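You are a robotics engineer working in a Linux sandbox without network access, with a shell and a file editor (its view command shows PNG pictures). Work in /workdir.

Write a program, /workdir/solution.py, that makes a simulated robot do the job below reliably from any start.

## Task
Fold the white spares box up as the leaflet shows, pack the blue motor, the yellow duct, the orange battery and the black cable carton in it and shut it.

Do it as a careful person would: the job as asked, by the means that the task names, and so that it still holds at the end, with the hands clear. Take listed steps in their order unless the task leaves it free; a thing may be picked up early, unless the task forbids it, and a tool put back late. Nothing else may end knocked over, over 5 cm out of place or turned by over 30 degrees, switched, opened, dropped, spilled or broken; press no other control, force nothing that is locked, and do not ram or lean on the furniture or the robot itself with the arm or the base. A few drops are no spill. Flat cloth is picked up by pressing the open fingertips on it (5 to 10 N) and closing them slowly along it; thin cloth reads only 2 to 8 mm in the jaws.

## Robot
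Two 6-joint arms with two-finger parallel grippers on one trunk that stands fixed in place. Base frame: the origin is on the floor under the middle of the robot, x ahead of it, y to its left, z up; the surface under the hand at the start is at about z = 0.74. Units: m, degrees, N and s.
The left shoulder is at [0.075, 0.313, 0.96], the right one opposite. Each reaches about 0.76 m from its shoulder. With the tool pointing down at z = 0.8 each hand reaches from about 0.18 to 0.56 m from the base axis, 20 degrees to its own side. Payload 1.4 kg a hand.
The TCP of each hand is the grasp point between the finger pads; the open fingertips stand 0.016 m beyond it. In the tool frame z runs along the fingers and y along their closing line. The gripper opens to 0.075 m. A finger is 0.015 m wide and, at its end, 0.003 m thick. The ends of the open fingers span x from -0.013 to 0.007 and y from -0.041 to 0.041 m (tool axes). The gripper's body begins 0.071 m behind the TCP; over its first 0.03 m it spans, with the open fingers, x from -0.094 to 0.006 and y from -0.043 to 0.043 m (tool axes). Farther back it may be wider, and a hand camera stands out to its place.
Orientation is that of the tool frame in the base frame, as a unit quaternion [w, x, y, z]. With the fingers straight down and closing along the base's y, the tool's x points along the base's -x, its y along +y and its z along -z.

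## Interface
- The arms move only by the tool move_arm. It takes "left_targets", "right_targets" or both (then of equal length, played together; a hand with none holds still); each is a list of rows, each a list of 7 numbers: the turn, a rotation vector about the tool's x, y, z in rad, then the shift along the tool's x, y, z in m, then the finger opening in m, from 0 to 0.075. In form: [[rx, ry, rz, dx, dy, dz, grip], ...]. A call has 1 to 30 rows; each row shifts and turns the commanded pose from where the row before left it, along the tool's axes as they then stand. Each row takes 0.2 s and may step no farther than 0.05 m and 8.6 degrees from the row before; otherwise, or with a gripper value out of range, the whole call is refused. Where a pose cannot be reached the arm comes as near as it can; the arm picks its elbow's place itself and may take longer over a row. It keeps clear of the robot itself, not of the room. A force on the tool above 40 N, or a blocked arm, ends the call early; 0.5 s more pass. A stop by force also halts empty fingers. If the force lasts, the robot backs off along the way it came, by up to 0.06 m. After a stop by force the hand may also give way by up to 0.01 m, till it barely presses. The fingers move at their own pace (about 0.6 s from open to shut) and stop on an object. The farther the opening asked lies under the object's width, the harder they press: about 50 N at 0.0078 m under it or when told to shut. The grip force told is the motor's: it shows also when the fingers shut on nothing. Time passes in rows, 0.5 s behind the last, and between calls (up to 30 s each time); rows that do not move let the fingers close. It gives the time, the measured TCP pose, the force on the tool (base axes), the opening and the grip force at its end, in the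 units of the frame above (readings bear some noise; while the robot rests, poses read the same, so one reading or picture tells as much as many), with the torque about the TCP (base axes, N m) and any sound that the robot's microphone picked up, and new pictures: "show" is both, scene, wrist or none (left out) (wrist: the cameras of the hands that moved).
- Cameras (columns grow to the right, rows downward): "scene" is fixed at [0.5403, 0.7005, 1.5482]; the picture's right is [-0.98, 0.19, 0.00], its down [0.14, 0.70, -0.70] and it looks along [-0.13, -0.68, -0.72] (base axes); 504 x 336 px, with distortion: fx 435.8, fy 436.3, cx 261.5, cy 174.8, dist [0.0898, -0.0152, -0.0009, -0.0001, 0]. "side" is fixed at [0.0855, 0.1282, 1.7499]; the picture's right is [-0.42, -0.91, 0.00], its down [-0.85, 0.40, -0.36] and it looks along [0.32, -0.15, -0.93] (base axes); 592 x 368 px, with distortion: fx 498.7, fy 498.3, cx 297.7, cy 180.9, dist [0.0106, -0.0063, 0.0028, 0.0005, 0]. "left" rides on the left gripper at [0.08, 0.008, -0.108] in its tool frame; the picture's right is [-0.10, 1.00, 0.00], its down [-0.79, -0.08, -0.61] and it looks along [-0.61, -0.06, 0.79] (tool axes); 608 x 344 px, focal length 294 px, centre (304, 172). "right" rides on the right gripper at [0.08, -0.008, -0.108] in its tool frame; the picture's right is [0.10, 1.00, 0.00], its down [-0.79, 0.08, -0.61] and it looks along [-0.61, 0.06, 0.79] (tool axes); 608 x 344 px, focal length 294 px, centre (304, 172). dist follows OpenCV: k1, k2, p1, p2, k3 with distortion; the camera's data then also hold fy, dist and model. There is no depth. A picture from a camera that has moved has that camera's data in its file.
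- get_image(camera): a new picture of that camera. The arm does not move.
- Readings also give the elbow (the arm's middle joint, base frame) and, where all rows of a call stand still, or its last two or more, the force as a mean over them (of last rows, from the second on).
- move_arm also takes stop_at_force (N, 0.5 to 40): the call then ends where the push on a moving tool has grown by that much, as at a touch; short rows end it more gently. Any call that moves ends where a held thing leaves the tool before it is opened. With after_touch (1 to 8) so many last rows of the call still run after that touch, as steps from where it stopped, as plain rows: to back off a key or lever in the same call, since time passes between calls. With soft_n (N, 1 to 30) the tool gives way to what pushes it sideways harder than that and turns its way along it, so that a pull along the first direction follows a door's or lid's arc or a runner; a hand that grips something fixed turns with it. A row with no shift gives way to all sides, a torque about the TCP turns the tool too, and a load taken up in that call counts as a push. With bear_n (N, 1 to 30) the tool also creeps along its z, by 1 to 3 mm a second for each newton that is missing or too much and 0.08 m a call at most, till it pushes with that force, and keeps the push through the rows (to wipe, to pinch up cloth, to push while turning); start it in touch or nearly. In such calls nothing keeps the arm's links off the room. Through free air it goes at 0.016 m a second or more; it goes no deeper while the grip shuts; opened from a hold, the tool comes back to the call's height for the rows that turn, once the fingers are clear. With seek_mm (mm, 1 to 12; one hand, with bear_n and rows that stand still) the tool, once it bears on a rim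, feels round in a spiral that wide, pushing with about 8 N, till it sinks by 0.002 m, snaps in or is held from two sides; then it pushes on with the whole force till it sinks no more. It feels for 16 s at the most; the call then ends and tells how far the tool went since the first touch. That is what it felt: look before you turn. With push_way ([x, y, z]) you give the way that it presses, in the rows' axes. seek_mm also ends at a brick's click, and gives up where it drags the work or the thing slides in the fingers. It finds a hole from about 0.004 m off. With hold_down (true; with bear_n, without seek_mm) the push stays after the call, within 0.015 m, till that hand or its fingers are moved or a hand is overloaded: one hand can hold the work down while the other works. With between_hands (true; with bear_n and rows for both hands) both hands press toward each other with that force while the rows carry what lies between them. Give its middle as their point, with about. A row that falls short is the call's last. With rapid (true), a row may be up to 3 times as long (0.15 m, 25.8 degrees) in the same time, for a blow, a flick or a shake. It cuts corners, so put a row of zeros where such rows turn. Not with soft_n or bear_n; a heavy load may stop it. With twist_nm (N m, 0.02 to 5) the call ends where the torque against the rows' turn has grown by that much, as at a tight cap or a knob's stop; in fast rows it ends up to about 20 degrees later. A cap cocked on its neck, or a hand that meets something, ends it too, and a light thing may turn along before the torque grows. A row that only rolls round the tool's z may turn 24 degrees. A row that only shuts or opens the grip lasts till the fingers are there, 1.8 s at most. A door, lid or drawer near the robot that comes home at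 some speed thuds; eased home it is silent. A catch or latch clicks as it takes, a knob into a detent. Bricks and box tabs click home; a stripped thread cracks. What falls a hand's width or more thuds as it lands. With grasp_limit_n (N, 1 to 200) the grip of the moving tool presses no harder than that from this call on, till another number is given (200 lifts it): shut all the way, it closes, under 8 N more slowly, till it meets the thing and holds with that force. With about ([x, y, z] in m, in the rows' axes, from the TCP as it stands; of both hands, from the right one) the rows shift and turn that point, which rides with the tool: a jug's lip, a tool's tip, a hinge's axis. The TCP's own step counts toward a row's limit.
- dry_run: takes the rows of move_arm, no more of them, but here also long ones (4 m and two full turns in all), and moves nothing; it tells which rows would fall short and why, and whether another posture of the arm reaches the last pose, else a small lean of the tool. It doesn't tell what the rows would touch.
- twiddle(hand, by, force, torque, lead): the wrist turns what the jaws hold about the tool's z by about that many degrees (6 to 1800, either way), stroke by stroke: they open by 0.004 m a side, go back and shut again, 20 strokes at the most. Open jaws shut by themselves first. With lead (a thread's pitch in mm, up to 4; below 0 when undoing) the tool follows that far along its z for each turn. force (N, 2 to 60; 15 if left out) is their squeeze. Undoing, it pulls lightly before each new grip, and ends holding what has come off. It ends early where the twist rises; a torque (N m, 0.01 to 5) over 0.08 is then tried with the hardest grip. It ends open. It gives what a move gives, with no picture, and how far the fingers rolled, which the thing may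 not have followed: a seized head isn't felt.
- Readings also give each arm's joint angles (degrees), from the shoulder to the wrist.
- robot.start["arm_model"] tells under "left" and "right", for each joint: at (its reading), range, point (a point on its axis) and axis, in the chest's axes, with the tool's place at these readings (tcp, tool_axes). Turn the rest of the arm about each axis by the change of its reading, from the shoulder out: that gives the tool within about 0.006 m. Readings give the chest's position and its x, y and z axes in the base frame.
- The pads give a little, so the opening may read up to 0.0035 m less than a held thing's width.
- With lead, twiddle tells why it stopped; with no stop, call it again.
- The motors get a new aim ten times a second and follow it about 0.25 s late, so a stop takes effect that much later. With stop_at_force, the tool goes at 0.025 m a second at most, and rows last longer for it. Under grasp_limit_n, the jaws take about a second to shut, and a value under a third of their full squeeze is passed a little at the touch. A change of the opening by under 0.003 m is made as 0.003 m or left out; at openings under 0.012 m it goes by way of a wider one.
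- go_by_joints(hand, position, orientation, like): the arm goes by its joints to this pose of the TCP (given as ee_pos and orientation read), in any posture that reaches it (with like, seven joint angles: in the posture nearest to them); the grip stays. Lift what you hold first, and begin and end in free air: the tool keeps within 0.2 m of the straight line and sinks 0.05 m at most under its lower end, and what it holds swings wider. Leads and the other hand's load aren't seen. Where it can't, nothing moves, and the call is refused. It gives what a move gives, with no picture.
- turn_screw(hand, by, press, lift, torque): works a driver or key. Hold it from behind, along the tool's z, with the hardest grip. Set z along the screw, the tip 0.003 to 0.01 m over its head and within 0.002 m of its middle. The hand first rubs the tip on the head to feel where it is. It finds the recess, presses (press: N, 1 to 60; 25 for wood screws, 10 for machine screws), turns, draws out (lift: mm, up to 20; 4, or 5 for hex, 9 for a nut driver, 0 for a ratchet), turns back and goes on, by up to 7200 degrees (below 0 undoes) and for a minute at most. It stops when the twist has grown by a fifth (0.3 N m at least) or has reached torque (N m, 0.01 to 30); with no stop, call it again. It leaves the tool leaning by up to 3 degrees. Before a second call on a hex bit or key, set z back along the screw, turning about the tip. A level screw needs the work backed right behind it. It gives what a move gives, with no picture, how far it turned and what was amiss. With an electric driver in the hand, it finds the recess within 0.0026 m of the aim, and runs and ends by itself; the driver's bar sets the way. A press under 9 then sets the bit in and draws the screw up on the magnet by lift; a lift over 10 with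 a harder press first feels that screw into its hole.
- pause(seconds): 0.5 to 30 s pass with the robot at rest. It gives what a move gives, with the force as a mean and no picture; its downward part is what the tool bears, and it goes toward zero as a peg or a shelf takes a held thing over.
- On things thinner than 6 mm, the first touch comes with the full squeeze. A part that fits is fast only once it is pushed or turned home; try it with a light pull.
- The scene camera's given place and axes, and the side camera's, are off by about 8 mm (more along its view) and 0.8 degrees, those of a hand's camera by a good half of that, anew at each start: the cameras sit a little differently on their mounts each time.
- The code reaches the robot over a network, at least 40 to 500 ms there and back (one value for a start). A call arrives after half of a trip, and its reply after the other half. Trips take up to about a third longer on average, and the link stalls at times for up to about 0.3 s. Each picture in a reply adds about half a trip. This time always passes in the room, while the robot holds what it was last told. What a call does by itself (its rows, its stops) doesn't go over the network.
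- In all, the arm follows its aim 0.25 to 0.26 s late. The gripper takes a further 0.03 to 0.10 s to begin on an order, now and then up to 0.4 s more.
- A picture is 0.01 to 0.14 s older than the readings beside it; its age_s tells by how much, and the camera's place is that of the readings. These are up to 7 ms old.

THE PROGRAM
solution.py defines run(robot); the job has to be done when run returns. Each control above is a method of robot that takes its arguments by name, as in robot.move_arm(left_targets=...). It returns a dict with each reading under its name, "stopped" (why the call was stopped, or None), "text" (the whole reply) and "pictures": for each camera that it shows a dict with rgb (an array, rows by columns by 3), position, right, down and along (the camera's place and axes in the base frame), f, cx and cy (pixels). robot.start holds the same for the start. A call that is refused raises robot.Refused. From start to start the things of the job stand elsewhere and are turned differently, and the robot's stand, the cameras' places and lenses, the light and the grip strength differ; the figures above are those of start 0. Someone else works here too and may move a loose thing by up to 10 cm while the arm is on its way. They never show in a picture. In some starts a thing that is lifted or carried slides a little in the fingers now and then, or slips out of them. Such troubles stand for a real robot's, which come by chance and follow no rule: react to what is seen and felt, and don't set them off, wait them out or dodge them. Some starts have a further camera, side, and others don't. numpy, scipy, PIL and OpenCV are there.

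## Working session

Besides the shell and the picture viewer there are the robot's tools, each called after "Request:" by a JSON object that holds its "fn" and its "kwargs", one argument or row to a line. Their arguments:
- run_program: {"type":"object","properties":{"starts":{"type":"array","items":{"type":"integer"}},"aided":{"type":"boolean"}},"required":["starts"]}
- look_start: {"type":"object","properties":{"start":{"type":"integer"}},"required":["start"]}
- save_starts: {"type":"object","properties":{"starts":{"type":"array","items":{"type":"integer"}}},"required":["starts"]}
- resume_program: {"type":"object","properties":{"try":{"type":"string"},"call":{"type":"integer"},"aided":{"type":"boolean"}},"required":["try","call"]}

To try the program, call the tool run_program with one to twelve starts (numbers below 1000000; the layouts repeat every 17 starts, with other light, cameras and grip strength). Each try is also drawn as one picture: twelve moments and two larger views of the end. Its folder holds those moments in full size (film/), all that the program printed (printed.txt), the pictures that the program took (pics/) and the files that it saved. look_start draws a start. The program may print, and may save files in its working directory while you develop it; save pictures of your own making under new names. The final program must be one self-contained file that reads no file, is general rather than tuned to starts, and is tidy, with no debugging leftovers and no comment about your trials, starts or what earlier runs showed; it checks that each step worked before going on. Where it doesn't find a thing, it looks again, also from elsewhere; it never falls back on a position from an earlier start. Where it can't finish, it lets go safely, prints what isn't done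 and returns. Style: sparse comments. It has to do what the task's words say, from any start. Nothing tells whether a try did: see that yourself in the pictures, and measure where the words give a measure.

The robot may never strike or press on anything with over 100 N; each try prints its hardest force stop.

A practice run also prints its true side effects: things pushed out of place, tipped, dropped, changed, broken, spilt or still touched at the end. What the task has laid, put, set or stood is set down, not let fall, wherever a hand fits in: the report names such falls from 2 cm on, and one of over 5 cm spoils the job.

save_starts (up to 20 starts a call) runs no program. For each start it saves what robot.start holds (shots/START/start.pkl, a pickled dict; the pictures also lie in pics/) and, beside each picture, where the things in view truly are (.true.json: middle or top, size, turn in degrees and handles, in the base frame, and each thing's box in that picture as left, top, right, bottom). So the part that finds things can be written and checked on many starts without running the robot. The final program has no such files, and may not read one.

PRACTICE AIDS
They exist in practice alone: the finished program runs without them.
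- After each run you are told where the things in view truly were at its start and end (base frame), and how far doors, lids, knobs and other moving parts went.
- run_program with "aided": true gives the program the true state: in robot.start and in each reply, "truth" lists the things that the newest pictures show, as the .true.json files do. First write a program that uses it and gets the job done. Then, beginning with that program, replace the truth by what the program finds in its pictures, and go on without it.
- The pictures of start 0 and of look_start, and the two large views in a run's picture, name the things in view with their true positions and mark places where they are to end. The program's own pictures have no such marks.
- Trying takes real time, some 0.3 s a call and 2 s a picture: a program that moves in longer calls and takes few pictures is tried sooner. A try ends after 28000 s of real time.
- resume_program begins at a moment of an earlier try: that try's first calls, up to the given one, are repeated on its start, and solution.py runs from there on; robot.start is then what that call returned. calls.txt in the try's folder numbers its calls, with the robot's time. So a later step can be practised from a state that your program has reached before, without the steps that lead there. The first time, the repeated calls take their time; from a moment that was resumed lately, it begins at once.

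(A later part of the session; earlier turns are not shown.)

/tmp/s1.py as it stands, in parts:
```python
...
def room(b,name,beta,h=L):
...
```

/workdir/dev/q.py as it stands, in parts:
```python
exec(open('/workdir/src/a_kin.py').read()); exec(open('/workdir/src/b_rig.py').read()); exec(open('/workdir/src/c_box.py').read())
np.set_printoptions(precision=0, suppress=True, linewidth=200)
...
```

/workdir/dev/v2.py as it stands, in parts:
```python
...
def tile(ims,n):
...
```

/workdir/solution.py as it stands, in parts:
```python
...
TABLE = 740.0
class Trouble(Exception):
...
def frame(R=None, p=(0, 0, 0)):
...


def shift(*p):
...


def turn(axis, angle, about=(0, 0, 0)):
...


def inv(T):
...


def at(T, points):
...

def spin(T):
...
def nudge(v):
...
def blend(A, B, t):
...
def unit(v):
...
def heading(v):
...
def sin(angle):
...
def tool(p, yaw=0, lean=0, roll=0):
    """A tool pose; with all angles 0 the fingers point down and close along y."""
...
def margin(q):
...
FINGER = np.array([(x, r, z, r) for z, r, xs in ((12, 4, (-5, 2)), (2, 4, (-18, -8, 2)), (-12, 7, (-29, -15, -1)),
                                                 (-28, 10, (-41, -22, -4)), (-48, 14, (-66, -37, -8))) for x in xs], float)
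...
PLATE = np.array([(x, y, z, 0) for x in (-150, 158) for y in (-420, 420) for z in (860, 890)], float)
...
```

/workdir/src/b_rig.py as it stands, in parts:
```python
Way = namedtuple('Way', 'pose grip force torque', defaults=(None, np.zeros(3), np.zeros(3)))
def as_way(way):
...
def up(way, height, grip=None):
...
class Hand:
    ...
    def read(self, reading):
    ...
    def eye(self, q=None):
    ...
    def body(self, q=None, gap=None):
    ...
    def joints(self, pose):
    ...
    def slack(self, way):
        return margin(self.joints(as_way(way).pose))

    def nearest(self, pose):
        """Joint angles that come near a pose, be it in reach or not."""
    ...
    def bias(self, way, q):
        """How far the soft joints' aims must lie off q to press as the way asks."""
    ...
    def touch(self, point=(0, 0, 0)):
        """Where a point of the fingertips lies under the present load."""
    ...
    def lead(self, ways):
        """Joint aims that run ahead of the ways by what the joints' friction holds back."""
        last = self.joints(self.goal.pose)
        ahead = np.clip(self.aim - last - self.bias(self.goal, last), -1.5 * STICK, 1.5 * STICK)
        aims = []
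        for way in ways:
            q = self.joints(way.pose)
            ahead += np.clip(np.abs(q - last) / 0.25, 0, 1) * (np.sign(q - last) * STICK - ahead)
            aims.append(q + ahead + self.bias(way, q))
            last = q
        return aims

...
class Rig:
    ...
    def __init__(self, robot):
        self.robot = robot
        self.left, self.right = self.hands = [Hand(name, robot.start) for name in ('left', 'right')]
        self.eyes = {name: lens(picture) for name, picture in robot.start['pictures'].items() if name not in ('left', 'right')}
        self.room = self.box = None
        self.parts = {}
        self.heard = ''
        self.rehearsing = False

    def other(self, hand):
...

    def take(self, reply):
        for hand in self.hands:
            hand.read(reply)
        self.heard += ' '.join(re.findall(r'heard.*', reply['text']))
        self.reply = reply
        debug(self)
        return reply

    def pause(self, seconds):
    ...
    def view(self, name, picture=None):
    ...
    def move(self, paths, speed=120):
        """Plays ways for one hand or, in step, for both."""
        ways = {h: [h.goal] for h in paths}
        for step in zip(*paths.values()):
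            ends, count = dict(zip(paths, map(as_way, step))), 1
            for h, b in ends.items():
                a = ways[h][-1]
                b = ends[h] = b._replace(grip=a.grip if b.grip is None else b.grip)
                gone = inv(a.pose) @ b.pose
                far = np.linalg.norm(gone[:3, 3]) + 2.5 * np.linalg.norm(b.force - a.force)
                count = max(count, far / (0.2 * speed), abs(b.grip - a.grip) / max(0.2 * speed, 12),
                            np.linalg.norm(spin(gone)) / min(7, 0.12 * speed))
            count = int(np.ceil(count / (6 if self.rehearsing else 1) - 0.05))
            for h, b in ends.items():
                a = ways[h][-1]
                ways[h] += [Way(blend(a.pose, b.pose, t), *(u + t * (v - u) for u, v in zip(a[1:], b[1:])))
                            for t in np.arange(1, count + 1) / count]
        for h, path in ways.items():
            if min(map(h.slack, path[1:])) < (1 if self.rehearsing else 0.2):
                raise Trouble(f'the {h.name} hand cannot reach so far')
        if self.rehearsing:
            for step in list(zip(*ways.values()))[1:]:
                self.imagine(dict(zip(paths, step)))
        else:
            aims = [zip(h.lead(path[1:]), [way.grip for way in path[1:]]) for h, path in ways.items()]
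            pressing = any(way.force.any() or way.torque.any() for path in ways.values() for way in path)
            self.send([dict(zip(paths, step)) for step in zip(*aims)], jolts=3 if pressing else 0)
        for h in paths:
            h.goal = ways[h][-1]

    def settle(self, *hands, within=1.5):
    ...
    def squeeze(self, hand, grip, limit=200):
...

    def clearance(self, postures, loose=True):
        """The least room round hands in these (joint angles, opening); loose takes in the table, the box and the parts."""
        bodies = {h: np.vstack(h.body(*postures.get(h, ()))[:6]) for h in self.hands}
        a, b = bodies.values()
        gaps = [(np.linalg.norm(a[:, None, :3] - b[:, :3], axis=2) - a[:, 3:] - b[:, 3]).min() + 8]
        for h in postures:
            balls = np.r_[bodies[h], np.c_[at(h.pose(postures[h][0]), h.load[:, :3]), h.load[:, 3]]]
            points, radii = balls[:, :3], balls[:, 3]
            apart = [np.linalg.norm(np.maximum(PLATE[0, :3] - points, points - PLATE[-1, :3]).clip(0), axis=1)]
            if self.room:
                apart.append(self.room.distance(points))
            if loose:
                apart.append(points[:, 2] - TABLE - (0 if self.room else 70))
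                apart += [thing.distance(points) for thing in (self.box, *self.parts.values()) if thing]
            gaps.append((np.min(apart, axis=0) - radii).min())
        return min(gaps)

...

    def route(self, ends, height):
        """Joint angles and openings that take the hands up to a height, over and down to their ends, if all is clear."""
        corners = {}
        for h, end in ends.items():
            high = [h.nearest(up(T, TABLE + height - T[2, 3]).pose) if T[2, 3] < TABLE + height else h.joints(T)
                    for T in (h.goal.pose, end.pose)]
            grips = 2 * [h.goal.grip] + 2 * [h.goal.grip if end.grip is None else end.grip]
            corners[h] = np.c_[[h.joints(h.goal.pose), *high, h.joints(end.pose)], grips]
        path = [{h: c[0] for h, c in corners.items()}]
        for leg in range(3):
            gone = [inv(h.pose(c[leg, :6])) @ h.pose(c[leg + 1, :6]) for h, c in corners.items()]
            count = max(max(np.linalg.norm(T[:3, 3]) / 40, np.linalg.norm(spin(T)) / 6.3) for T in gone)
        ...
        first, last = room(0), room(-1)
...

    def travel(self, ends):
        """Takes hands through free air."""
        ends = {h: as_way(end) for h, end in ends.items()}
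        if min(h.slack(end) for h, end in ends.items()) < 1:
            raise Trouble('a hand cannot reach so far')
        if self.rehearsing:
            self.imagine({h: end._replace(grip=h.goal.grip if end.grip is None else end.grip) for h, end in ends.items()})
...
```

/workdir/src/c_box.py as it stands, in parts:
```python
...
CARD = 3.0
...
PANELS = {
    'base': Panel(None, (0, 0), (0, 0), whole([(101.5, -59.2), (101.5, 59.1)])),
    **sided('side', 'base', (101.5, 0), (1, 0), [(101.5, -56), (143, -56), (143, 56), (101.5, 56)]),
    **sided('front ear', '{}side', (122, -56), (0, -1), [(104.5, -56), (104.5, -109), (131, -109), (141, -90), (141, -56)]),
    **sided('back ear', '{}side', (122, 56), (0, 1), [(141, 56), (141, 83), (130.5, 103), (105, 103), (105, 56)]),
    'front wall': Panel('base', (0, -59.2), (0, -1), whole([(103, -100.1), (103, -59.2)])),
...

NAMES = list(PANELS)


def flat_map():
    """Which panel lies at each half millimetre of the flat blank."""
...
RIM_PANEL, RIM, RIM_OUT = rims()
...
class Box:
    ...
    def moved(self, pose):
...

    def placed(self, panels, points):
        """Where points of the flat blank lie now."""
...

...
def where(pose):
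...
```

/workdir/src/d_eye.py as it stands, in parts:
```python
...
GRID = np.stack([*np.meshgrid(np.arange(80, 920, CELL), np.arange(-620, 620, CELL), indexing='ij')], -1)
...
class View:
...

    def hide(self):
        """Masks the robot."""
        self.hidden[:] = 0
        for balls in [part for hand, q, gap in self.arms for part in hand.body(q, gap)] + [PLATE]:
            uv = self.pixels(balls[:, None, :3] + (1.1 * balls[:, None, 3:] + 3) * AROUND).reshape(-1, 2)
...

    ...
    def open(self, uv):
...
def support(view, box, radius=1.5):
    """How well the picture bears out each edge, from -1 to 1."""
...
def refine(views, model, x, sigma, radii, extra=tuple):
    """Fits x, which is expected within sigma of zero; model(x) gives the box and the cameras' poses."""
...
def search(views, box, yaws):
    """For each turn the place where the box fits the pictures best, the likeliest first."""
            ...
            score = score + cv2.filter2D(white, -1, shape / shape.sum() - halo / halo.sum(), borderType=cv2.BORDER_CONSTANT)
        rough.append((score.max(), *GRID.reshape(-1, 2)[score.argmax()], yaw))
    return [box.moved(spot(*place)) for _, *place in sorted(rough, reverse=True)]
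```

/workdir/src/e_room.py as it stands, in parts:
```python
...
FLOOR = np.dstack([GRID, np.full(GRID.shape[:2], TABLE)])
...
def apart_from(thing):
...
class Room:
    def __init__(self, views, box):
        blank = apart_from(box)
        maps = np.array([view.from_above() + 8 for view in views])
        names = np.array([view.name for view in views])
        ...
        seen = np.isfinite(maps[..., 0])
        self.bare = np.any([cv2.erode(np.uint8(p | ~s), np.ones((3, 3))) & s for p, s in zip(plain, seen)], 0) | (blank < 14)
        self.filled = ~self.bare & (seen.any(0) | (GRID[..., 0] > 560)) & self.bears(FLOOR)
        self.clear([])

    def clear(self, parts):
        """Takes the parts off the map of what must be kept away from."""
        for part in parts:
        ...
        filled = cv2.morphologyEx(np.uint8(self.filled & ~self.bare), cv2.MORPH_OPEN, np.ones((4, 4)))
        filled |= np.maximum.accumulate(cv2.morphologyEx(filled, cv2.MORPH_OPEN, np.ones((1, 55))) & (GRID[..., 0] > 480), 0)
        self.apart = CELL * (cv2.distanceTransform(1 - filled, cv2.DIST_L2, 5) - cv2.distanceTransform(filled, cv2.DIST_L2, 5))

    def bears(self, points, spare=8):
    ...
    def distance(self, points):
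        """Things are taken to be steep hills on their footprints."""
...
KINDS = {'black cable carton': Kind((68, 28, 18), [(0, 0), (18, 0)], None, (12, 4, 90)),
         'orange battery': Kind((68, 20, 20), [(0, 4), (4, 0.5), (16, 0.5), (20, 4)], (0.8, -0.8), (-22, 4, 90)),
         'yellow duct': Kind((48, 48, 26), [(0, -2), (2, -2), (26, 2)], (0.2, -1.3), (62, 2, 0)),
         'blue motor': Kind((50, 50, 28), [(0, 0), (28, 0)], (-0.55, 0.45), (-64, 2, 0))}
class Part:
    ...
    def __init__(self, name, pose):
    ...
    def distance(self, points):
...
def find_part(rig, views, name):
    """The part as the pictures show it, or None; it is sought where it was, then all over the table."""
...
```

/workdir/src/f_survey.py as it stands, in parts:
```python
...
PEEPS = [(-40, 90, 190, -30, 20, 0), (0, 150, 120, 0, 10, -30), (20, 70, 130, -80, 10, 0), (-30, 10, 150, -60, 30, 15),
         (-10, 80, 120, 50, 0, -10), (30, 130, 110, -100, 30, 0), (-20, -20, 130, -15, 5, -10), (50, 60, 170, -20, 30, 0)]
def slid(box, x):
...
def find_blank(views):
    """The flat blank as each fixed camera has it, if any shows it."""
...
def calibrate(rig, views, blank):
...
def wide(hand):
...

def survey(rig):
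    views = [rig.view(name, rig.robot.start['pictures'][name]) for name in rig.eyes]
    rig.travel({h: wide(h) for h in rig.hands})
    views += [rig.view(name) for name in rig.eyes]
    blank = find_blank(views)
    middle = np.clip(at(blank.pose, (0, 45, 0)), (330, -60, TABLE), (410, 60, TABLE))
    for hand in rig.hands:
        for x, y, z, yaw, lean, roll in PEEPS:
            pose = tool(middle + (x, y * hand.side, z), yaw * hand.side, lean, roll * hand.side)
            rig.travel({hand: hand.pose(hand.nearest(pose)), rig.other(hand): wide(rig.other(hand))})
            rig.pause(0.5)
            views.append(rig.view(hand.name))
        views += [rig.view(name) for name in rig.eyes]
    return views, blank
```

View /workdir/v/a.png

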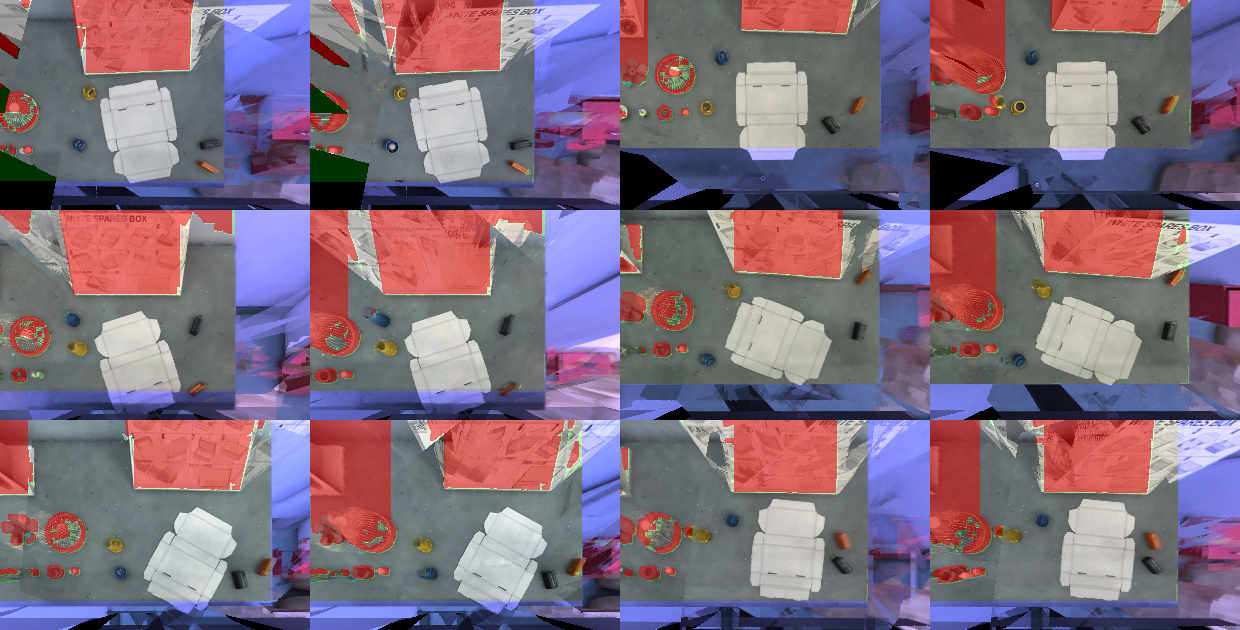

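```bash
cd /workdir; python - <<'EOF'
p='src/b_rig.py'; s=open(p).read()
s=s.replace('''        self.parts = {}
        self.heard = ''
        self.rehearsing = False
''','''        self.parts, self.packed = {}, {}
        self.doubt, self.heard = (), ''
        self.rehearsing, self.ease, self.swept = False, 1, []
''')
s=s.replace('''    def take(self, reply):''','''    def facing(self, crease):
        """The hand on whose side a panel lies."""
        return self.left if crease[1, 1] > 0 else self.right

    def take(self, reply):''')
s=s.replace('''        return margin(self.joints(as_way(way).pose))
''','''        q = self.joints(way.pose)
        return min(margin(q), margin(q + self.bias(way, q)) + 2) if way.force.any() else margin(q)
''')
s=s.replace('''            if min(map(h.slack, path[1:])) < (1 if self.rehearsing else 0.2):
                raise Trouble(f'the {h.name} hand cannot reach so far')
''','''            self.need(min(map(h.slack, path[1:])) / 5, f'the {h.name} hand cannot reach so far')
''')
s=s.replace('''        if min(h.slack(end) for h, end in ends.items()) < 1:
            raise Trouble('a hand cannot reach so far')
''','''        for h, end in ends.items():
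            self.need(h.slack(end) / 5, f'the {h.name} hand cannot reach so far')
''')
a=s.index('    def clearance('); b=s.index('    def route(')
s=s[:a]+'''    def clearance(self, postures, working=False):
        """The least room round hands in these (joint angles, opening); working fingers may touch the box and the table."""
        bodies = {h: np.vstack(h.body(*postures.get(h, ()))[:6]) for h in self.hands}
        a, b = bodies.values()
        gaps = [(np.linalg.norm(a[:, None, :3] - b[:, :3], axis=2) - a[:, 3:] - b[:, 3]).min() + 8]
        for h in postures:
            balls = np.r_[np.c_[at(h.pose(postures[h][0]), h.load[:, :3]), h.load[:, 3]], bodies[h]]
            gaps.append(self.room_round(balls))
            balls = balls[len(h.load) + 2 * len(FINGER):] if working else balls
            heights = balls[:, 2] - TABLE - (0 if self.room else 70)
            gaps.append((np.minimum(heights, self.box.distance(balls[:, :3]) if self.box else np.inf) - balls[:, 3]).min())
        return min(gaps)

    def room_round(self, balls):
        points = balls[:, :3]
        apart = [np.linalg.norm(np.maximum(PLATE[0, :3] - points, points - PLATE[-1, :3]).clip(0), axis=1)]
        apart += [thing.distance(points) for thing in (self.room, *self.parts.values()) if thing]
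        if self.rehearsing:
            self.swept = [*self.swept, balls[balls[:, 2] - balls[:, 3] < TABLE + 45]]
        return (np.min(apart, axis=0) - balls[:, 3]).min()

    def need(self, ease, what):
        """Ease is 1 for ample room and 0 for none; a rehearsal asks for some to spare."""
        self.ease = min(self.ease, ease)
        if ease < (0.2 if self.rehearsing else 0):
            raise Trouble(what)

    def expect(self, fact, what):
        if not (fact or self.rehearsing):
            raise Trouble(what)

    def imagine(self, ways):
        for h, way in ways.items():
            h.q = h.aim = h.joints(way.pose)
            h.gap = way.grip
            self.need(way.pose[2, 3] > TABLE + 6 or self.room.bears(way.pose[:3, 3]), 'a finger would miss the table')
        self.need(self.clearance({h: (h.q, h.gap) for h in ways}, working=True) / 15, 'an arm would come too near something')

    def rehearse(self, skill, *how):
        """Goes through a skill in thought only; gives its ease and what it would sweep over."""
        kept = [(thing, copy(vars(thing))) for thing in (self, *self.hands)]
        self.rehearsing, self.ease, self.swept = True, 1, []
        self.parts, self.packed = copy(self.parts), copy(self.packed)
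        try:
            skill(self, *how)
            return self.ease, self.swept
        except Trouble as trouble:
            WHY.append(str(trouble))
            return 0, self.swept
        finally:
            for thing, state in kept:
                vars(thing).update(state)

    def choose(self, skill, ways):
        """The first way in which a skill would go with ease, else the easiest, else None."""
        best, most, wanted = None, 0, 1
        for how in ways:
            ease = self.rehearse(skill, *how)[0]
            if ease > most:
                best, most = how, ease
            wanted -= 0.05 if ease else 0.005 * bool(most)
            if most >= wanted:
                break
        return best

    def do(self, skill, *ways):
        how = self.choose(skill, ways)
        if how is None:
            raise Trouble(f'there is no room to {skill.__name__.replace("_", " ")}')
        skill(self, *how)

'''+s[b:]
open(p,'w').write(s)

p='src/c_box.py'; s=open(p).read()
s=s.replace('''    def placed(self''','''    def hinge(self, name):
        """The same, were the panel not bent."""
        return self.crease(name) @ turn(X, -self.angles[name])

    def placed(self''')
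s=s.replace("NAMES = list(PANELS)\n","NAMES = list(PANELS)\nSIDES, WINGS = ['left side', 'right side'], ['left wing', 'right wing']\nFRONT, TOP = ['front wall', 'wall top', 'inner wall'], ['back wall', 'lid', 'flap']\n")
open(p,'w').write(s)

p='src/d_eye.py'; s=open(p).read()
s=s.replace('''    def hide(self):
        """Masks the robot."""''','''    def hide(self, more=()):
        """Masks the robot and more clusters of balls."""''').replace("hand.body(q, gap)] + [PLATE]:","hand.body(q, gap)] + [PLATE, *more]:")
s=s.replace('''        rough.append((score.max()''','''        score = np.where((np.abs(GRID - (400, 0)) < (230, 280)).all(2), score, -9)
        rough.append((score.max()''')
open(p,'w').write(s)

p='src/e_room.py'; s=open(p).read()
s=s.replace("    def __init__(self, views, box):\n        blank = apart_from(box)\n","    def __init__(self, views, box, parts=()):\n        for view in views:\n            view.hide([part.balls() for part in parts])\n        blank = apart_from(box)\n")
a=s.index("        self.bare = np.any"); b=s.index("        filled |= np.maximum")
s=s[:a]+'''        self.bare = np.any([cv2.erode(np.uint8(p | ~s), np.ones((3, 3))) & s for p, s in zip(plain, seen)], 0) | (blank < 14)
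        for part in parts:
            self.bare |= apart_from(part) < 16
        filled = ~self.bare & (seen.any(0) | (GRID[..., 0] > 560)) & self.bears(FLOOR)
        filled = cv2.morphologyEx(np.uint8(filled), cv2.MORPH_OPEN, np.ones((3, 3)))
'''+s[b:]
open(p,'w').write(s)

p='src/f_survey.py'; s=open(p).read()
a=s.index('def survey(rig)')
s=s[:a]+'''def survey(rig):
    views = [rig.view(name, rig.robot.start['pictures'][name]) for name in rig.eyes]
    for out in (0, 110):
        rig.travel({h: shift(0, out * h.side, 0) @ wide(h).pose for h in rig.hands})
        views += [rig.view(name) for name in rig.eyes]
        blank = find_blank(views)
        if blank:
            break
    rig.expect(blank, 'the flat box is not to be seen')
    middle = np.clip(at(blank.pose, (0, 45, 0)), (330, -60, TABLE), (410, 60, TABLE))
    for hand in rig.hands:
        for x, y, z, yaw, lean, roll in PEEPS:
            pose = tool(middle + (x, y * hand.side, z), yaw * hand.side, lean, roll * hand.side)
            rig.travel({hand: Way(hand.pose(hand.nearest(pose)), 75), rig.other(hand): wide(rig.other(hand))})
            rig.pause(0.5)
            views.append(rig.view(hand.name))
        views += [rig.view(name) for name in rig.eyes]
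    SURVEY(rig, views)
    calibrate(rig, views, blank)
    rig.room = Room(views, rig.box)
    for name in reversed(KINDS):
        rig.parts[name] = find_part(rig, views, name) or seek(rig, name)
    rig.room = Room(views, rig.box, rig.parts.values())


def seek(rig, name):
    """Looks for a part from more places."""
    for x, y in ((330, 300), (330, -300), (460, 250), (460, -250), (300, 120), (300, -120), (280, 420), (280, -420)):
        hand = rig.left if y > 0 else rig.right
        rig.travel({hand: hand.pose(hand.nearest(tool((x, y, TABLE + 210), 0, 10))), rig.other(hand): wide(rig.other(hand))})
        rig.pause(0.5)
        part = find_part(rig, [rig.view(camera) for camera in (*rig.eyes, hand.name)], name)
        if part:
            return part
    raise Trouble(f'the {name} is not to be seen')


# ---- seeing how the box stands ----

SPANS = {'side': (0, 110), 'ear': (-60, 120), 'wall': (0, 100), 'top': (0, 90), 'lid': (-5, 100), 'wing': (0, 110), 'flap': (0, 110)}
LOOKOUTS = [(-60, 230, 165, -25, 15, -12), (-90, 280, 200, -30, 15, -12), (-90, 340, 240, -35, 20, -15), (-90, 420, 240, -45, 25, -15)]


def lookout(rig, hand):
    for x, y, z, yaw, lean, roll in LOOKOUTS:
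        place = (np.clip(rig.box.pose[0, 3] + x, 285, 380), y * hand.side + rig.box.pose[1, 3].clip(-40, 40), TABLE + z)
        q = hand.nearest(tool(place, yaw * hand.side, lean, roll * hand.side))
        if rig.clearance({hand: (q, 0), rig.other(hand): (rig.other(hand).joints(wide(rig.other(hand)).pose), 0)}) > 40:
            break
    return Way(hand.pose(q), 0)


def credit(views, box):
    """For each panel, how many of its edges the pictures bear out, less those that they gainsay, and how many they show."""
    panels, marks = map(np.concatenate, zip(*(support(view, box, 2) for view in views)))
    return np.bincount(panels, marks, len(NAMES)), np.bincount(panels, minlength=len(NAMES))


def fitted_box(rig, views, box, radii):
    """The box, moved and bent to fit the pictures."""
    eyes = [view.hand.eye(view.q) if view.hand else rig.eyes[view.name] for view in views]
    sigma = np.r_[12, 12, 4, [8 if name in rig.doubt else 1.5 for name in box.angles], np.tile([0.5, 0.5, 0.5, 0.1, 0.1, 0.1], len(views))]

    def model(x):
        bent = box.bent({name: angle + more for (name, angle), more in zip(box.angles.items(), x[3:])})
        return slid(bent, x), [eye @ nudge(error) for eye, error in zip(eyes, x[17:].reshape(-1, 6))]

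    return model(refine(views, model, np.zeros(len(sigma)), sigma, radii)[0])[0]


def sighted(rig, views, guess):
    """The box that fits the pictures best, beginning from a guess, and the share of its edges that they bear out."""
    box = fitted_box(rig, views, guess, (9, 5, 3))
    for name in rig.doubt:
        marks, counts = credit(views, box)
        if marks[NAMES.index(name)] < 0.75 * counts[NAMES.index(name)] + 2:
            bent = [box.bent({name: angle}) for angle in range(*SPANS[name.split()[-1]], 5)]
            best = max(bent, key=lambda box: credit(views, box)[0].sum())
            box = max(box, fitted_box(rig, views, best, (5, 3)), key=lambda box: credit(views, box)[0].sum())
    box = fitted_box(rig, views, box, (2,))
    marks, counts = credit(views, box)
    return box, marks.sum() / (counts.sum() + 20)


def look(rig):
    if rig.rehearsing:
        return
    rig.travel({hand: lookout(rig, hand) for hand in rig.hands})
    rig.pause(0.5)
    views = [rig.view(name) for name in (*rig.eyes, 'left', 'right')]
    guess = rig.box
    box, share = sighted(rig, views, guess)
    if share < 0.6:
        yaw = where(guess.pose)[2]
        found = [sighted(rig, views, rough) for rough in search(views, guess, yaw + np.arange(-60, 61, 5))[:2]]
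        box, share = max([(box, share)] + found, key=lambda pair: pair[1])
    box = LOOKED(rig, views, guess, box, share)
    rig.box, rig.doubt = box, ()
    for name in rig.parts:
        rig.parts[name] = find_part(rig, views, name) or rig.parts[name]
    return views
'''
open(p,'w').write(s)
EOF
cat > src/g_skills.py <<'EOF'


# ---- grips and presses ----

def opposite(name):
    return name.replace('left', 'right') if 'left' in name else name.replace('right', 'left')


def moment(name, angle):
    """What it takes to bend a crease, in N mm."""
    length = {'side': 112, 'ear': 36, 'wing': 96, 'flap': 183}[name.split()[-1]]
    return length * np.interp(angle, [0, 15, 90], [0, 1.1, 1.4])


def fingers(crease, slant, place, gap=0, force=np.zeros(3), offset=0):
    """Fingers that close across a crease and slant toward it; the point so far outward of their middle lies at place."""
    flip = 1 if crease[0, 0] < 0 else -1
    R = (crease @ turn(X, -slant))[:3, :3] @ np.diag([flip, -flip, -1])
    arm = -flip * offset * R[:, 1]
    return Way(frame(R, place - arm), gap, force, np.cross(arm, force))


def felt(hand, frame_, offset=0):
    """Where that point of the fingers has got to, in a crease's frame."""
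    out = np.sign(hand.pose()[:3, 1] @ frame_[:3, 1])
    return at(inv(frame_), hand.touch((0, out * offset, 0)))


def idle(rig, hand):
    return Way(lookout(rig, hand).pose) if not rig.rehearsing else wide(hand)


def close_in(rig, hand, way):
    rig.move({hand: [way]}, 180)
    rig.settle(hand)


def lift(rig, *hands, height=70):
    rig.move({h: [Way(h.goal.pose), up(h.goal, height)] for h in hands}, 200)


def press(rig, presses, force):
    rig.move({h: [up(way, 8)] for h, way in presses.items()}, 160)
    rig.move({h: [way, way._replace(force=-5 * Z)] for h, way in presses.items()}, 22)
    rig.move({h: [way._replace(force=-force * Z)] for h, way in presses.items()}, 80)
    PRESSED(rig, presses)


def work(rig, hand, ways, speed):
    """Moves one hand while the other, pressing the box down, leans against its push."""
    held = rig.other(hand).goal
    rig.move({hand: ways, rig.other(hand): [held._replace(force=held.force * Z - 0.7 * way.force * [1, 1, 0]) for way in ways]}, speed)


def wall_grip(box, name, flip, lean=0, along=0):
    crease = box.crease(name) @ shift(0, 0, 3.4 * (name == 'front wall'))
    return crease @ frame(np.array([[flip, 0, 0], [0, 0, -1], [0, flip, 0]]), (along, 19, 0)) @ turn(Y, -lean)


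def pinch(rig, hand, pose, thickness):
    close_in(rig, hand, up(pose, 28))
    rig.move({hand: [pose]}, 100)
    rig.squeeze(hand, 0)
    rig.expect(-1.2 < hand.gap - thickness < 2.5, 'the fingers missed the wall')


def hold_front(rig, start):
    """The right hand takes the rolled wall, while the left goes to where it starts."""
    grip = wall_grip(rig.box, 'front wall', 1)
    rig.travel({rig.left: start, rig.right: up(grip, 55, 28)})
    pinch(rig, rig.right, grip, 8.5)
    return grip


def release(rig, hand):
    pose = hand.goal.pose
    rig.move({hand: [Way(pose), Way(pose, 24), up(pose, 55, 24)]}, 160)


# ---- moving the box ----

def stand(rig, pose):
    """Takes the box to stand there, if there is room."""
    rim = np.c_[rig.box.rim()[::2], np.zeros(len(RIM[::2]))]
    before = rig.room_round(rim)
    rig.box = rig.box.moved(pose)
    rim[:, :3] = rig.box.rim()[::2]
    rig.need(rig.room_round(rim) / np.clip(before, 1, 15) + 0.2 * (before < 3), 'the box would touch something')
    rig.need(rig.room.bears(pose[:3, 3], 55), 'the box would hang off the table')


def trail(start, end, share, bow):
    return [shift(bow * sin(180 * t), 0, 0) @ blend(start, end, t) for t in np.linspace(0, share, 9)[1:]]


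def shove(rig, poses, spread, lean):
    """Slides the flat blank under a fingertip of each hand."""
    start, half = rig.box.pose, poses[len(poses) // 2]
    points = np.array([(x, y, CARD) for x in range(-90, 91, 10) for y in range(-80, 191, 10)])
    points = points[np.all([rig.room.bears(at(pose, points), 15) for pose in (start, *poses)], 0)]
    rig.need(len(points) > 1, 'the box hangs off the table')
    grips = {}
    for hand in rig.hands:
        place = min(at(half, points), key=lambda p: np.linalg.norm(p[:2] - (370, half[1, 3] / 2 + spread * hand.side)))
        grips[hand] = inv(half) @ tool(place + 0.08 * lean * Z, -45 * hand.side, lean)
    rig.travel({h: up(start @ grip, 70, 0) for h, grip in grips.items()})
    press(rig, {h: Way(start @ grip) for h, grip in grips.items()}, 5)
    for pose in poses:
        stand(rig, pose)
    rig.move({h: [Way(b @ grip, 0, 2.2 * unit((b @ grip - a @ grip)[:3, 3]) - 5 * Z) for a, b in zip([start] + poses, poses)]
              for h, grip in grips.items()}, 100)
    rig.move({h: [Way(h.pose(), 0, -3 * Z), up(h.pose(), 70)] for h in rig.hands}, 160)


def swing(rig, poses, hand, name, flip, lean):
    """Draws the box along by a wall that stands."""
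    grip = wall_grip(rig.box, name, flip, lean)
    rig.travel({hand: up(grip, 55, 28), rig.other(hand): idle(rig, rig.other(hand))})
    pinch(rig, hand, grip, 2 if name in SIDES else 8.5)
    haul(rig, hand, poses)
    rig.settle(hand)
    release(rig, hand)


def haul(rig, hand, poses, torque=np.zeros(3)):
    grip = inv(rig.box.pose) @ hand.goal.pose
    for some in [[pose] for pose in poses] if rig.rehearsing else [poses]:
        stand(rig, some[-1])
        rig.move({hand: [Way(pose @ grip, 0, 0 * Z, torque) for pose in some]}, 110)


def mover(rig, station):
    """A skill and a way to bring the box to a station, or a part of the way there."""
    start, angles = rig.box.pose, rig.box.angles
    walls = ['front wall'] if angles['front wall'] > 80 else [name for name in SIDES if angles[name] > 70]
    most = 1 if walls else min(1, 50 / (abs(spin(inv(start) @ station)[2]) + 1), 110 / np.linalg.norm((station - start)[:3, 3] + 1))
    for share in (most, 0.6 * most, 0.35 * most):
        for bow in (0, -40, 40):
            poses = trail(start, station, share, bow)
            if rig.rehearse(lambda rig: [stand(rig, pose) for pose in poses])[0]:
                ways = ([(poses, hand, name, flip, lean) for lean in (15, 30, 0, 40) for hand in rig.hands for name in walls for flip in (1, -1)]
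                        or [(poses, spread, lean) for lean in (0, 10, 20) for spread in (120, 150, 90)])
                how = rig.choose(swing if walls else shove, ways)
                if how:
                    return swing if walls else shove, how
                break
    return None


# ---- folding ----

def prise_side(rig, name):
    """Holds a side flap down and tips the rest of the blank up by the far edge, which leaves the flap a little raised."""
    crease, far = rig.box.hinge(name), rig.box.hinge(opposite(name))
    hand, holder, hold = rig.facing(far), rig.facing(crease), fingers(crease, 15, at(crease, (0, 21, 1.5)))

    def way(angle, out, height, inward=0, across=0, down=0):
        edge = far @ turn(X, angle, (0, -203, 0))
        return fingers(edge, 10, at(edge, (0, out, height)), 30, edge[:3, :3] @ (0, -inward, across) - down * Z, 15)

    rig.travel({hand: up(way(0, 50, 0), 65), holder: up(hold, 65)})
    rig.doubt = SIDES
    press(rig, {holder: hold}, 20)
    close_in(rig, hand, way(0, 50, 6))
    rig.move({hand: [way(0, 50, -1.5), way(0, 49, -1.5, down=5)]}, 25)
    height = felt(hand, far, 15)[2]
    work(rig, hand, [way(0, 41.5, height, 4.5, 0, 2)], 20)
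    NOTE(rig, 'edge', felt(hand, far, 15), height)
    work(rig, hand, [way(angle, 41.5, height, 3.5, 0.5) for angle in range(5, 36, 5)], 60)
    NOTE(rig, 'top', felt(hand, far @ turn(X, 35, (0, -203, 0)), 15))
    work(rig, hand, [way(angle, 41.5, height, 2.5) for angle in (25, 15, 5)] + [way(3, 54, height)], 100)
    lift(rig, hand, holder)
    rig.box = rig.box.bent({name: 9})


def tip_box(rig, name, wall, flip, lean):
    """Does the same for a panel by a wall that stands."""
    crease = rig.box.hinge(name)
    holder, hold = rig.facing(crease), fingers(crease, 35, at(crease, (20 * (name in FRONT), 25, 3)))
    hand, start = rig.other(holder), rig.box.pose
    grip = shift(-15 * crease[:3, 1] * (name in FRONT)) @ wall_grip(rig.box, wall, flip, lean)
    poses = [crease @ turn(X, -angle) @ inv(crease) @ start for angle in range(0, 46, 9)]
    rig.travel({hand: up(grip, 55, 28), holder: up(hold, 65)})
    rig.doubt = FRONT if name in FRONT else SIDES
    pinch(rig, hand, grip, 2)
    press(rig, {holder: hold}, 20)
    haul(rig, hand, poses[1:], -250 * crease[:3, 0])
    haul(rig, hand, poses[4:2:-1])
    rig.move({holder: [hold, up(hold.pose @ shift(0, 0, -40), 50)]}, 200)
    haul(rig, hand, poses[2::-1])
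    release(rig, hand)
    rig.box = rig.box.bent({name: 12})


def tips(name):
    return [(name, wall, flip, lean) for lean in (40, 30, 15, 0) for wall in SIDES if wall != name for flip in (1, -1)]


def raise_side(rig, name):
    """Card springs back, so the side is pushed far over and held there."""
    crease, far, start = rig.box.hinge(name), rig.box.hinge(opposite(name)), rig.box.angles[name]
    hand, holder, hold = rig.facing(crease), rig.facing(far), fingers(far, 25, at(far, (0, -52, 1.5)))

    def flat(out, height, inward=0, down=0):
        return fingers(crease, 32, at(crease, (0, out, height)), 30, -inward * crease[:3, 1] - down * Z, 15)

    def arc(angle, load=1, back=0):
        flap, out = crease @ turn(X, angle), np.interp(angle, [15, 45], [32, 27])
        force = 0.9 * moment(name, angle) / np.interp(angle, [50, 70], [41, out]) + np.interp(angle, [130, 143, 156], [0, 7, 10])
        place = at(flap, (0, out + back, np.interp(angle, [90, 150], [-1.5, -3])))
        return fingers(crease, np.interp(angle, [45, 90], [32, 6]), place, 30, load * force * flap[:3, 2], 15)

    entry = flat(52, 7) if start < 25 else arc(start - 12, 0, 28)
    rig.travel({hand: up(entry, 55), holder: up(hold, 65)})
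    ears = [name.replace('side', end + ' ear') for end in ('front', 'back')]
    rig.doubt = [name, *ears]
    press(rig, {holder: hold}, 24)
    close_in(rig, hand, entry)
    if start < 25:
        rig.move({hand: [flat(51, 0), flat(50, -1, 0, 4), flat(33, -1, 2, 2)]}, 25)
        NOTE(rig, 'scoop', felt(hand, crease, 15))
        rig.expect(felt(hand, crease, 15)[1] < 40, 'the finger did not get under the side')
    else:
        rig.move({hand: [arc(start - 12, 0)]}, 60)
    work(rig, hand, [arc(angle) for angle in (15, 30, 45, 60, 75, 90, 105, 120, 132, 143, 150, 156) if angle > start - 10], 60)
    NOTE(rig, 'over', felt(hand, crease, 15))
    rig.pause(3)
    work(rig, hand, [arc(angle, (angle - 82) / 80) for angle in (130, 110, 92, 82)] + [up(arc(74, 0), 50)], 100)
    lift(rig, holder)
    rig.box = rig.box.bent({name: 91} | dict.fromkeys(ears, -38))


def fold_sides(rig):
    for name in SIDES:
        if rig.box.angles[name] < 5:
            rig.do(tip_box, *tips(name)) if rig.box.angles[opposite(name)] > 70 else rig.do(prise_side, (name,))
            look(rig)
            rig.expect(rig.box.angles[name] >= 5, f'the {name} still lies flat')
    for name in SIDES:
        if rig.box.angles[name] < 88:
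            rig.do(raise_side, (name,))
            look(rig)


def fold_ears(rig, side):
    box = rig.box
    far = box.hinge(opposite(side))
    holder, hold = rig.facing(far), fingers(far, 20, at(far, (0, -42, 1.5)))
    hand = rig.other(holder)
    rig.doubt = [name for name in (side.replace('side', 'front ear'), side.replace('side', 'back ear')) if box.angles[name] < 72]
    for name in rig.doubt:
        def way(angle, gap=0, height=0, torque=0):
            ear = box.bent({name: angle}).crease(name)
            sense = np.sign(ear[2, 0])
            grip = ear @ frame(np.array([[0, 0, -sense], [-1, 0, 0], [0, sense, 0]]), (sense * (2 + height), 30, 0))
            return Way(grip, gap, 0 * Z, torque * ear[:3, 0])

        def astride(angle, height):
            return Way(frame(way(angle).pose[:3, :3], way(now, 0, height).pose[:3, 3]), min(28 + 0.7 * (angle - now), 75))

        now = box.angles[name]
        start = next((a for a in np.arange(now, now + 68, 2) if hand.slack(astride(a, 55)) > 5), now + 68)
        end = next((a for a in range(152, 142, -2) if hand.slack(way(a)) > 5), 142)
        if name == rig.doubt[0]:
            rig.travel({hand: astride(start, 55), holder: up(hold, 65)})
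            press(rig, {holder: hold}, 18)
        else:
            rig.travel({hand: astride(start, 55)})
        close_in(rig, hand, astride(start, 25))
        rig.move({hand: [astride(start, 0), way(start, 8)]}, 80)
        rig.squeeze(hand, 0)
        rig.expect(0.8 < hand.gap < 5, f'the fingers missed the {name}')
        rig.move({hand: [way(a, 0, 0, moment(name, a)) for a in np.linspace(start, end, 8)[1:]]}, 100)
        rig.pause(2)
        rig.move({hand: [way(a, 0, 0, 0.8 * (a - 84)) for a in np.linspace(end, 88, 4)[1:]] + [way(88, 25), way(88, 25, 55)]}, 100)
        rig.box = rig.box.bent({name: 84})
    lift(rig, holder)
    look(rig)


# wall's angle, curl of its top, place on the inner wall, slant, gap, push across, push inward, finger's thickness
ROLL = [(20, 5, 27, 35, 0, 1.5, 1.5, 3), (40, 15, 27, 35, 0, 2.5, 1, 3), (65, 15, 28, 32, 10, 2.8, 0.5, 3), (85, 15, 30, 30, 30, 3, 0, 3),
        (92, 30, 30, 28, 44, 5, 0, 3), (90, 55, 30, 28, 44, 7, 0, 3), (90, 80, 30, 25, 42, 7.5, 1, 1.5), (90, 105, 30, 12, 38, 7, 5, 0),
        (90, 125, 30, 0, 34, 6, 9, 0)]


def roll_front(rig):
    """One finger raises the front wall and curls its end over, the other ends outside it; then both squeeze it home."""
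    box, hand, holder = rig.box, rig.right, rig.left
    crease, back = box.hinge('front wall'), box.hinge('back wall')
    hold = fingers(back, 35, at(back, (-25, -44, 3)))

    def way(wall, curl, out, slant, gap, across=0, inward=0, thickness=3, height=-1.5):
        top = np.interp(curl, [0, 26, 103], [0, 13, 90])
        inner = box.bent(dict(zip(FRONT, (wall, top, curl - top)))).crease('inner wall')
        return fingers(crease, slant, at(inner, (0, out, height)), gap, across * inner[:3, 2] - inward * crease[:3, 1], -gap / 2 - thickness)

    def astride(gap, height, down):
        return fingers(crease, 0, at(crease, (0, 1.5, height - 1.5)), gap, -down * Z, gap / 2)._replace(torque=0 * Z)

    rig.travel({hand: up(way(0, 0, 54, 35, 0), 65), holder: up(hold, 65)})
    rig.doubt = FRONT
    press(rig, {holder: hold}, 24)
    close_in(rig, hand, way(0, 0, 54, 35, 0, height=12))
    rig.move({hand: [way(0, 0, 50, 35, 0, height=6), way(0, 0, 30, 35, 0, 0, 1, height=6)]}, 50)
    NOTE(rig, 'scoop', felt(hand, crease))
    work(rig, hand, [way(*key) for key in ROLL], 60)
    NOTE(rig, 'curl', felt(hand, crease), hand.gap)
    rig.move({hand: [astride(29, 14, 10)]}, 40)
    for down in (10, 14, 18):
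        rig.move({hand: [astride(29, 4, down)]}, 40)
        NOTE(rig, 'down', felt(hand, crease))
        if felt(hand, crease)[2] < 6.5:
            break
    rig.move({hand: [astride(29, 4, 3)]}, 100)
    lift(rig, holder)
    rig.move({hand: [astride(9, 4, 3)._replace(grip=0)]}, 30)
    rig.squeeze(hand, 0)
    NOTE(rig, 'squeezed', felt(hand, crease), hand.gap)
    rig.expect(6 < hand.gap < 14, 'the front wall did not roll in')
    rig.box = box.bent(dict(zip(FRONT, (89.5, 71, 107))))
    rig.squeeze(hand, 26)
    latch(rig)


def latch_front(rig):
    grip = wall_grip(rig.box, 'front wall', 1)
    rig.travel({rig.right: up(grip, 55, 34), rig.left: idle(rig, rig.left)})
    rig.doubt = FRONT
    close_in(rig, rig.right, up(grip, 28))
    latch(rig)


def latch(rig):
    """A light grip drags the inner wall down till its tabs click into their slots."""
    hand, seat = rig.right, rig.box.pose @ tool((0, -55, 6))
    rig.move({hand: [up(seat, 7, 28)]}, 60)
    rig.settle(hand)
    rig.squeeze(hand, 0, 12)
    for down in (14, 20):
        rig.move({hand: [Way(seat, 0, -down * Z)]}, 40)
        NOTE(rig, 'latch', felt(hand, rig.box.pose), hand.gap)
        if 'click' in rig.heard:
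            break
    rig.move({hand: [Way(seat, 0, -3 * Z)]}, 100)
    rig.squeeze(hand, 24)
    lift(rig, hand, height=65)
    rig.box = rig.box.bent(dict(zip(FRONT, (89.4, 82, 97))))
    rig.heard += ' click, click' * rig.rehearsing


def fold_front(rig):
    if rig.box.angles['front wall'] < 7:
        rig.do(tip_box, *tips('front wall'))
        look(rig)
        rig.expect(rig.box.angles['front wall'] >= 7, 'the front wall still lies flat')
    rig.do(latch_front if rig.box.angles['front wall'] > 80 else roll_front, ())
    look(rig)


def raise_lid(rig):
    """One hand lifts the box so that the other gets under the flap and swings the lid up."""
    hand, holder, crease = rig.left, rig.right, rig.box.hinge('back wall')

    def way(angle, out, slant=40, across=0, inward=0, height=-1.5):
        lid = crease @ turn(X, angle)
        return fingers(crease, slant, at(lid, (0, out, height)), 0, lid[:3, :3] @ (0, -inward, across), -3)._replace(torque=0 * Z)

    grip = hold_front(rig, up(way(0, 200), 65))
    rig.doubt = TOP
    rig.move({holder: [up(grip, 28)]}, 100)
    close_in(rig, hand, way(0, 200, height=8))
    rig.move({hand: [way(0, 172, height=8), way(8, 172, 40, 0, 1)]}, 60)
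    rig.move({holder: [up(grip, 5)]}, 100)
    rig.move({holder: [Way(grip, 0, -10 * Z)]}, 30)
    rig.move({hand: [way(a, 170 - 0.15 * max(a - 60, 0), 40 - 0.3 * max(a - 80, 0), 1.5, np.interp(a, [20, 60], [1, 0]))
                     for a in range(10, 111, 10)]}, 120)
    rig.pause(2)
    rig.move({hand: [way(a, 170) for a in (100, 80, 60, 50)] + [way(48, 215)]}, 160)
    rig.box = rig.box.bent({'back wall': 45, 'lid': 11})
    release(rig, holder)
    look(rig)


def fold_wing(rig, name, slant):
    box, hand = rig.box, rig.left
    sense = 1 if 'left' in name else -1

    def way(angle, gap=0, torque=0, back=0):
        wing = box.bent({name: angle}).crease(name)
        grip = wing @ frame(np.array([[0, 0, -sense], [-1, 0, 0], [0, sense, 0]]), (25 * sense, 27, 0)) @ turn(Y, slant)
        return Way(grip @ shift(0, 0, -back), gap, 0 * Z, torque * wing[:3, 0])

    now = box.angles[name]
    start = next((a for a in np.arange(now, now + 28, 2) if min(hand.slack(way(a, 0, 0, back)) for back in (0, 50)) > 5), now + 28)
    rig.need(hand.slack(way(158)) / 5, 'the left hand cannot turn so far')
    grip = hold_front(rig, way(start, 50, 0, 50))
    rig.doubt = [*TOP[:2], name]
    rig.move({rig.right: [Way(grip, 0, -10 * Z)]}, 60)
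    close_in(rig, hand, way(start, 50, 0, 25))
    rig.move({hand: [way(start, 50), way(start, 8)]}, 80)
    rig.squeeze(hand, 0)
    rig.expect(0.8 < hand.gap < 5, f'the fingers missed the {name}')
    rig.move({hand: [way(a, 0, moment(name, a) * (1 + 0.05 * max(a - 140, 0)))
                     for a in (30, 45, 60, 80, 100, 120, 140, 150, 158) if a > start]}, 100)
    NOTE(rig, 'wing', hand.gap)
    rig.pause(3)
    rig.move({hand: [way(a, 0, 1.8 * (a - 86)) for a in (135, 112, 90)] + [way(90, 16), way(90, 16, 0, 50)]}, 100)
    rig.box = box.bent({name: 90})
    release(rig, rig.right)
    look(rig)


def fold_flap(rig, lean):
    box, hand = rig.box, rig.left

    def way(angle, gap=0, torque=0, back=0):
        give = np.interp(angle, [0, 70], [0, 10])
        flap = box.bent({'flap': angle} | {name: box.angles[name] - give for name in TOP[:2]}).crease('flap')
        grip = flap @ frame(np.array([[-1, 0, 0], [0, 0, -1], [0, -1, 0]]), (0, 14, 0)) @ turn(Y, -lean)
        return Way(grip @ shift(0, 0, -back), gap, 0 * Z, torque * flap[:3, 0])

    start = box.angles['flap']
    grip = hold_front(rig, way(start, 50, 0, 50))
    rig.doubt = TOP
    rig.move({rig.right: [Way(grip, 0, -10 * Z)]}, 60)
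    close_in(rig, hand, way(start, 50, 0, 30))
    rig.move({hand: [way(start, 50), way(start, 8)]}, 80)
    rig.squeeze(hand, 0)
    rig.expect(0.8 < hand.gap < 5, 'the fingers missed the flap')
    rig.move({hand: [way(a, 0, moment('flap', a)) for a in (20, 40, 60, 80, 100, 112) if a > start]}, 100)
    rig.move({hand: [way(a, 0, 4 * (a - 56)) for a in (94, 76, 58)] + [way(58, 40), way(58, 40, 0, 50)]}, 100)
    rig.box = box.bent({'back wall': 34, 'lid': 8, 'flap': 52})
    release(rig, rig.right)
    look(rig)


def shut_lid(rig):
    """The left hand brings the lid over and presses it down; the right bends the flap in and guides it behind the front wall."""
    box, hand, guide = rig.box, rig.left, rig.right
    back, front = box.hinge('back wall'), box.hinge('front wall')

    def on_lid(wall, angle, out, gap, slant, push=0, inward=0, off=0):
        lid = box.bent({'back wall': wall, 'lid': angle}).crease('lid')
        top = fingers(back, slant, at(lid, (0, out, -1.5 - off)), gap, push * lid[:3, 2], -gap / 2)
        rear = fingers(back, slant, 0 * Z, gap, -inward * back[:3, 1], gap / 2)
        return top._replace(force=top.force + rear.force, torque=top.torque + rear.torque)

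    def astride(ajar, push, inward=0, loose=0):
        lid = box.bent({'back wall': 90, 'lid': 90 - ajar}).crease('lid')
        span = (2 + loose, 30.5) - at(inv(back) @ lid, (0, 64, -1.5))[1:]
        return on_lid(90, 90 - ajar, 64, np.linalg.norm(span), -heading(span), push, inward)

    def funnel(out, height, slant=35, inward=0, down=0):
        force = -inward * front[:3, 1] - down * Z
        return fingers(front, slant, at(front, (0, out, height - 1.5)), 14.5, force, 7.25)._replace(torque=0 * Z)

    wall, angle = box.angles['back wall'], box.angles['lid']
    entry = on_lid(wall, angle, 130, 0, 40, off=25)
    rig.travel({hand: up(entry, 30), guide: up(funnel(27, 25, 45), 50)})
    rig.doubt = TOP
    rig.move({hand: [entry, on_lid(wall, angle, 92, 0, 40, off=15)], guide: [funnel(27, 25, 45), funnel(15, 25, 45)]}, 120)
    rig.box = box.bent({'back wall': 90, 'lid': 90, 'flap': 90})
    rig.move({hand: [on_lid(wall + (90 - wall) * t, angle + (26 - angle) * t, 92 - 8 * t, 20 * t, 40, 1.5 * t) for t in (0.35, 0.7, 1)]
                    + [on_lid(90, 38, 70, 50, 42, 2.5)]}, 100)
    rig.move({hand: [astride(42, 3.5, 0, 6), astride(32, 3.5, 0, 5), astride(24, 3, 0, 2)]}, 80)
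    NOTE(rig, 'over', felt(hand, back, -hand.gap / 2))
    rig.move({guide: [funnel(46, 25, 45), funnel(46, 42)], hand: [astride(24, 3), astride(26, 2)]}, 120)
    rig.settle(guide)
    for out, force in ((26, 2), (14, 6), (2, 12)):
        rig.move({guide: [funnel(out, 42, 35, force, -0.4 * force)], hand: [astride(24, 3 + 0.3 * force, 0.7 * force)]}, 40)
        NOTE(rig, 'tuck', felt(hand, back, -hand.gap / 2), felt(guide, front, 7.25))
    rig.move({guide: [funnel(2, 36, 35, 11, 2)], hand: [astride(24, 6, 8)]}, 40)
    for ajar, push in ((18, 12), (14, 18), (10, 24), (8, 30)):
        rig.move({hand: [astride(ajar, push, 8)]}, 40)
        NOTE(rig, 'push', felt(hand, back, -hand.gap / 2), felt(guide, front, 7.25))
        if felt(hand, back, -hand.gap / 2)[2] < 56.5:
            break
    rig.move({guide: [funnel(2, 36)], hand: [astride(10, 8)]}, 80)
    rig.move({guide: [Way(guide.goal.pose @ shift(0, 0, -40))], hand: [astride(8, 8)]}, 80)
    rig.move({hand: [astride(0, 10)]}, 40)
    NOTE(rig, 'home', felt(hand, back, -hand.gap / 2))
    rig.move({hand: [astride(0, 0, 0, 5), up(astride(0, 0, 0, 8), 70)]}, 80)
    look(rig)
EOF
grep -A8 "^def main" runs/022_start13/solution.py | cut -c1-200; grep -n "def crack_side" -A8 runs/022_start13/solution.py | cut -c1-200
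```

```text
def main(robot):
    rig,L,R=harness(robot)
    crack_side(rig,R,L,1,10)
    crack_side(rig,L,R,-1,10);mark(rig,'a')
    fold_side(rig,L,R,'left side')
    fold_side(rig,R,L,'right side');mark(rig,'b')
    for h,o,sg,w in ((R,L,1,'right'),(L,R,-1,'left')):
        box=true_box()
        travel(rig,{h:up(box.pose@tool((110*sg,0,0),90),110)})
430:def crack_side(rig, h, holder, sg, slant):
431-    box = true_box(); near = 'right side' if sg > 0 else 'left side'
432-    C = box.bent({near: 0}).crease(near); T = box.pose @ tool((-122 * sg, 0, 3), 90, 0, -15 * sg)
433-    travel(rig, {h: up(finger(C, sg, 50, 0, slant, 30), 70), holder: up(T, 70, 0)})
434-    press(rig, holder, T, 20, go=False)
435-    prise(rig, h, C, sg, 41.5, -203, 35, 3.5, 0.5, slant)
436-    lift(rig, h, holder)
437-
438-def fold_side(rig, h, holder, name, top=143):
```

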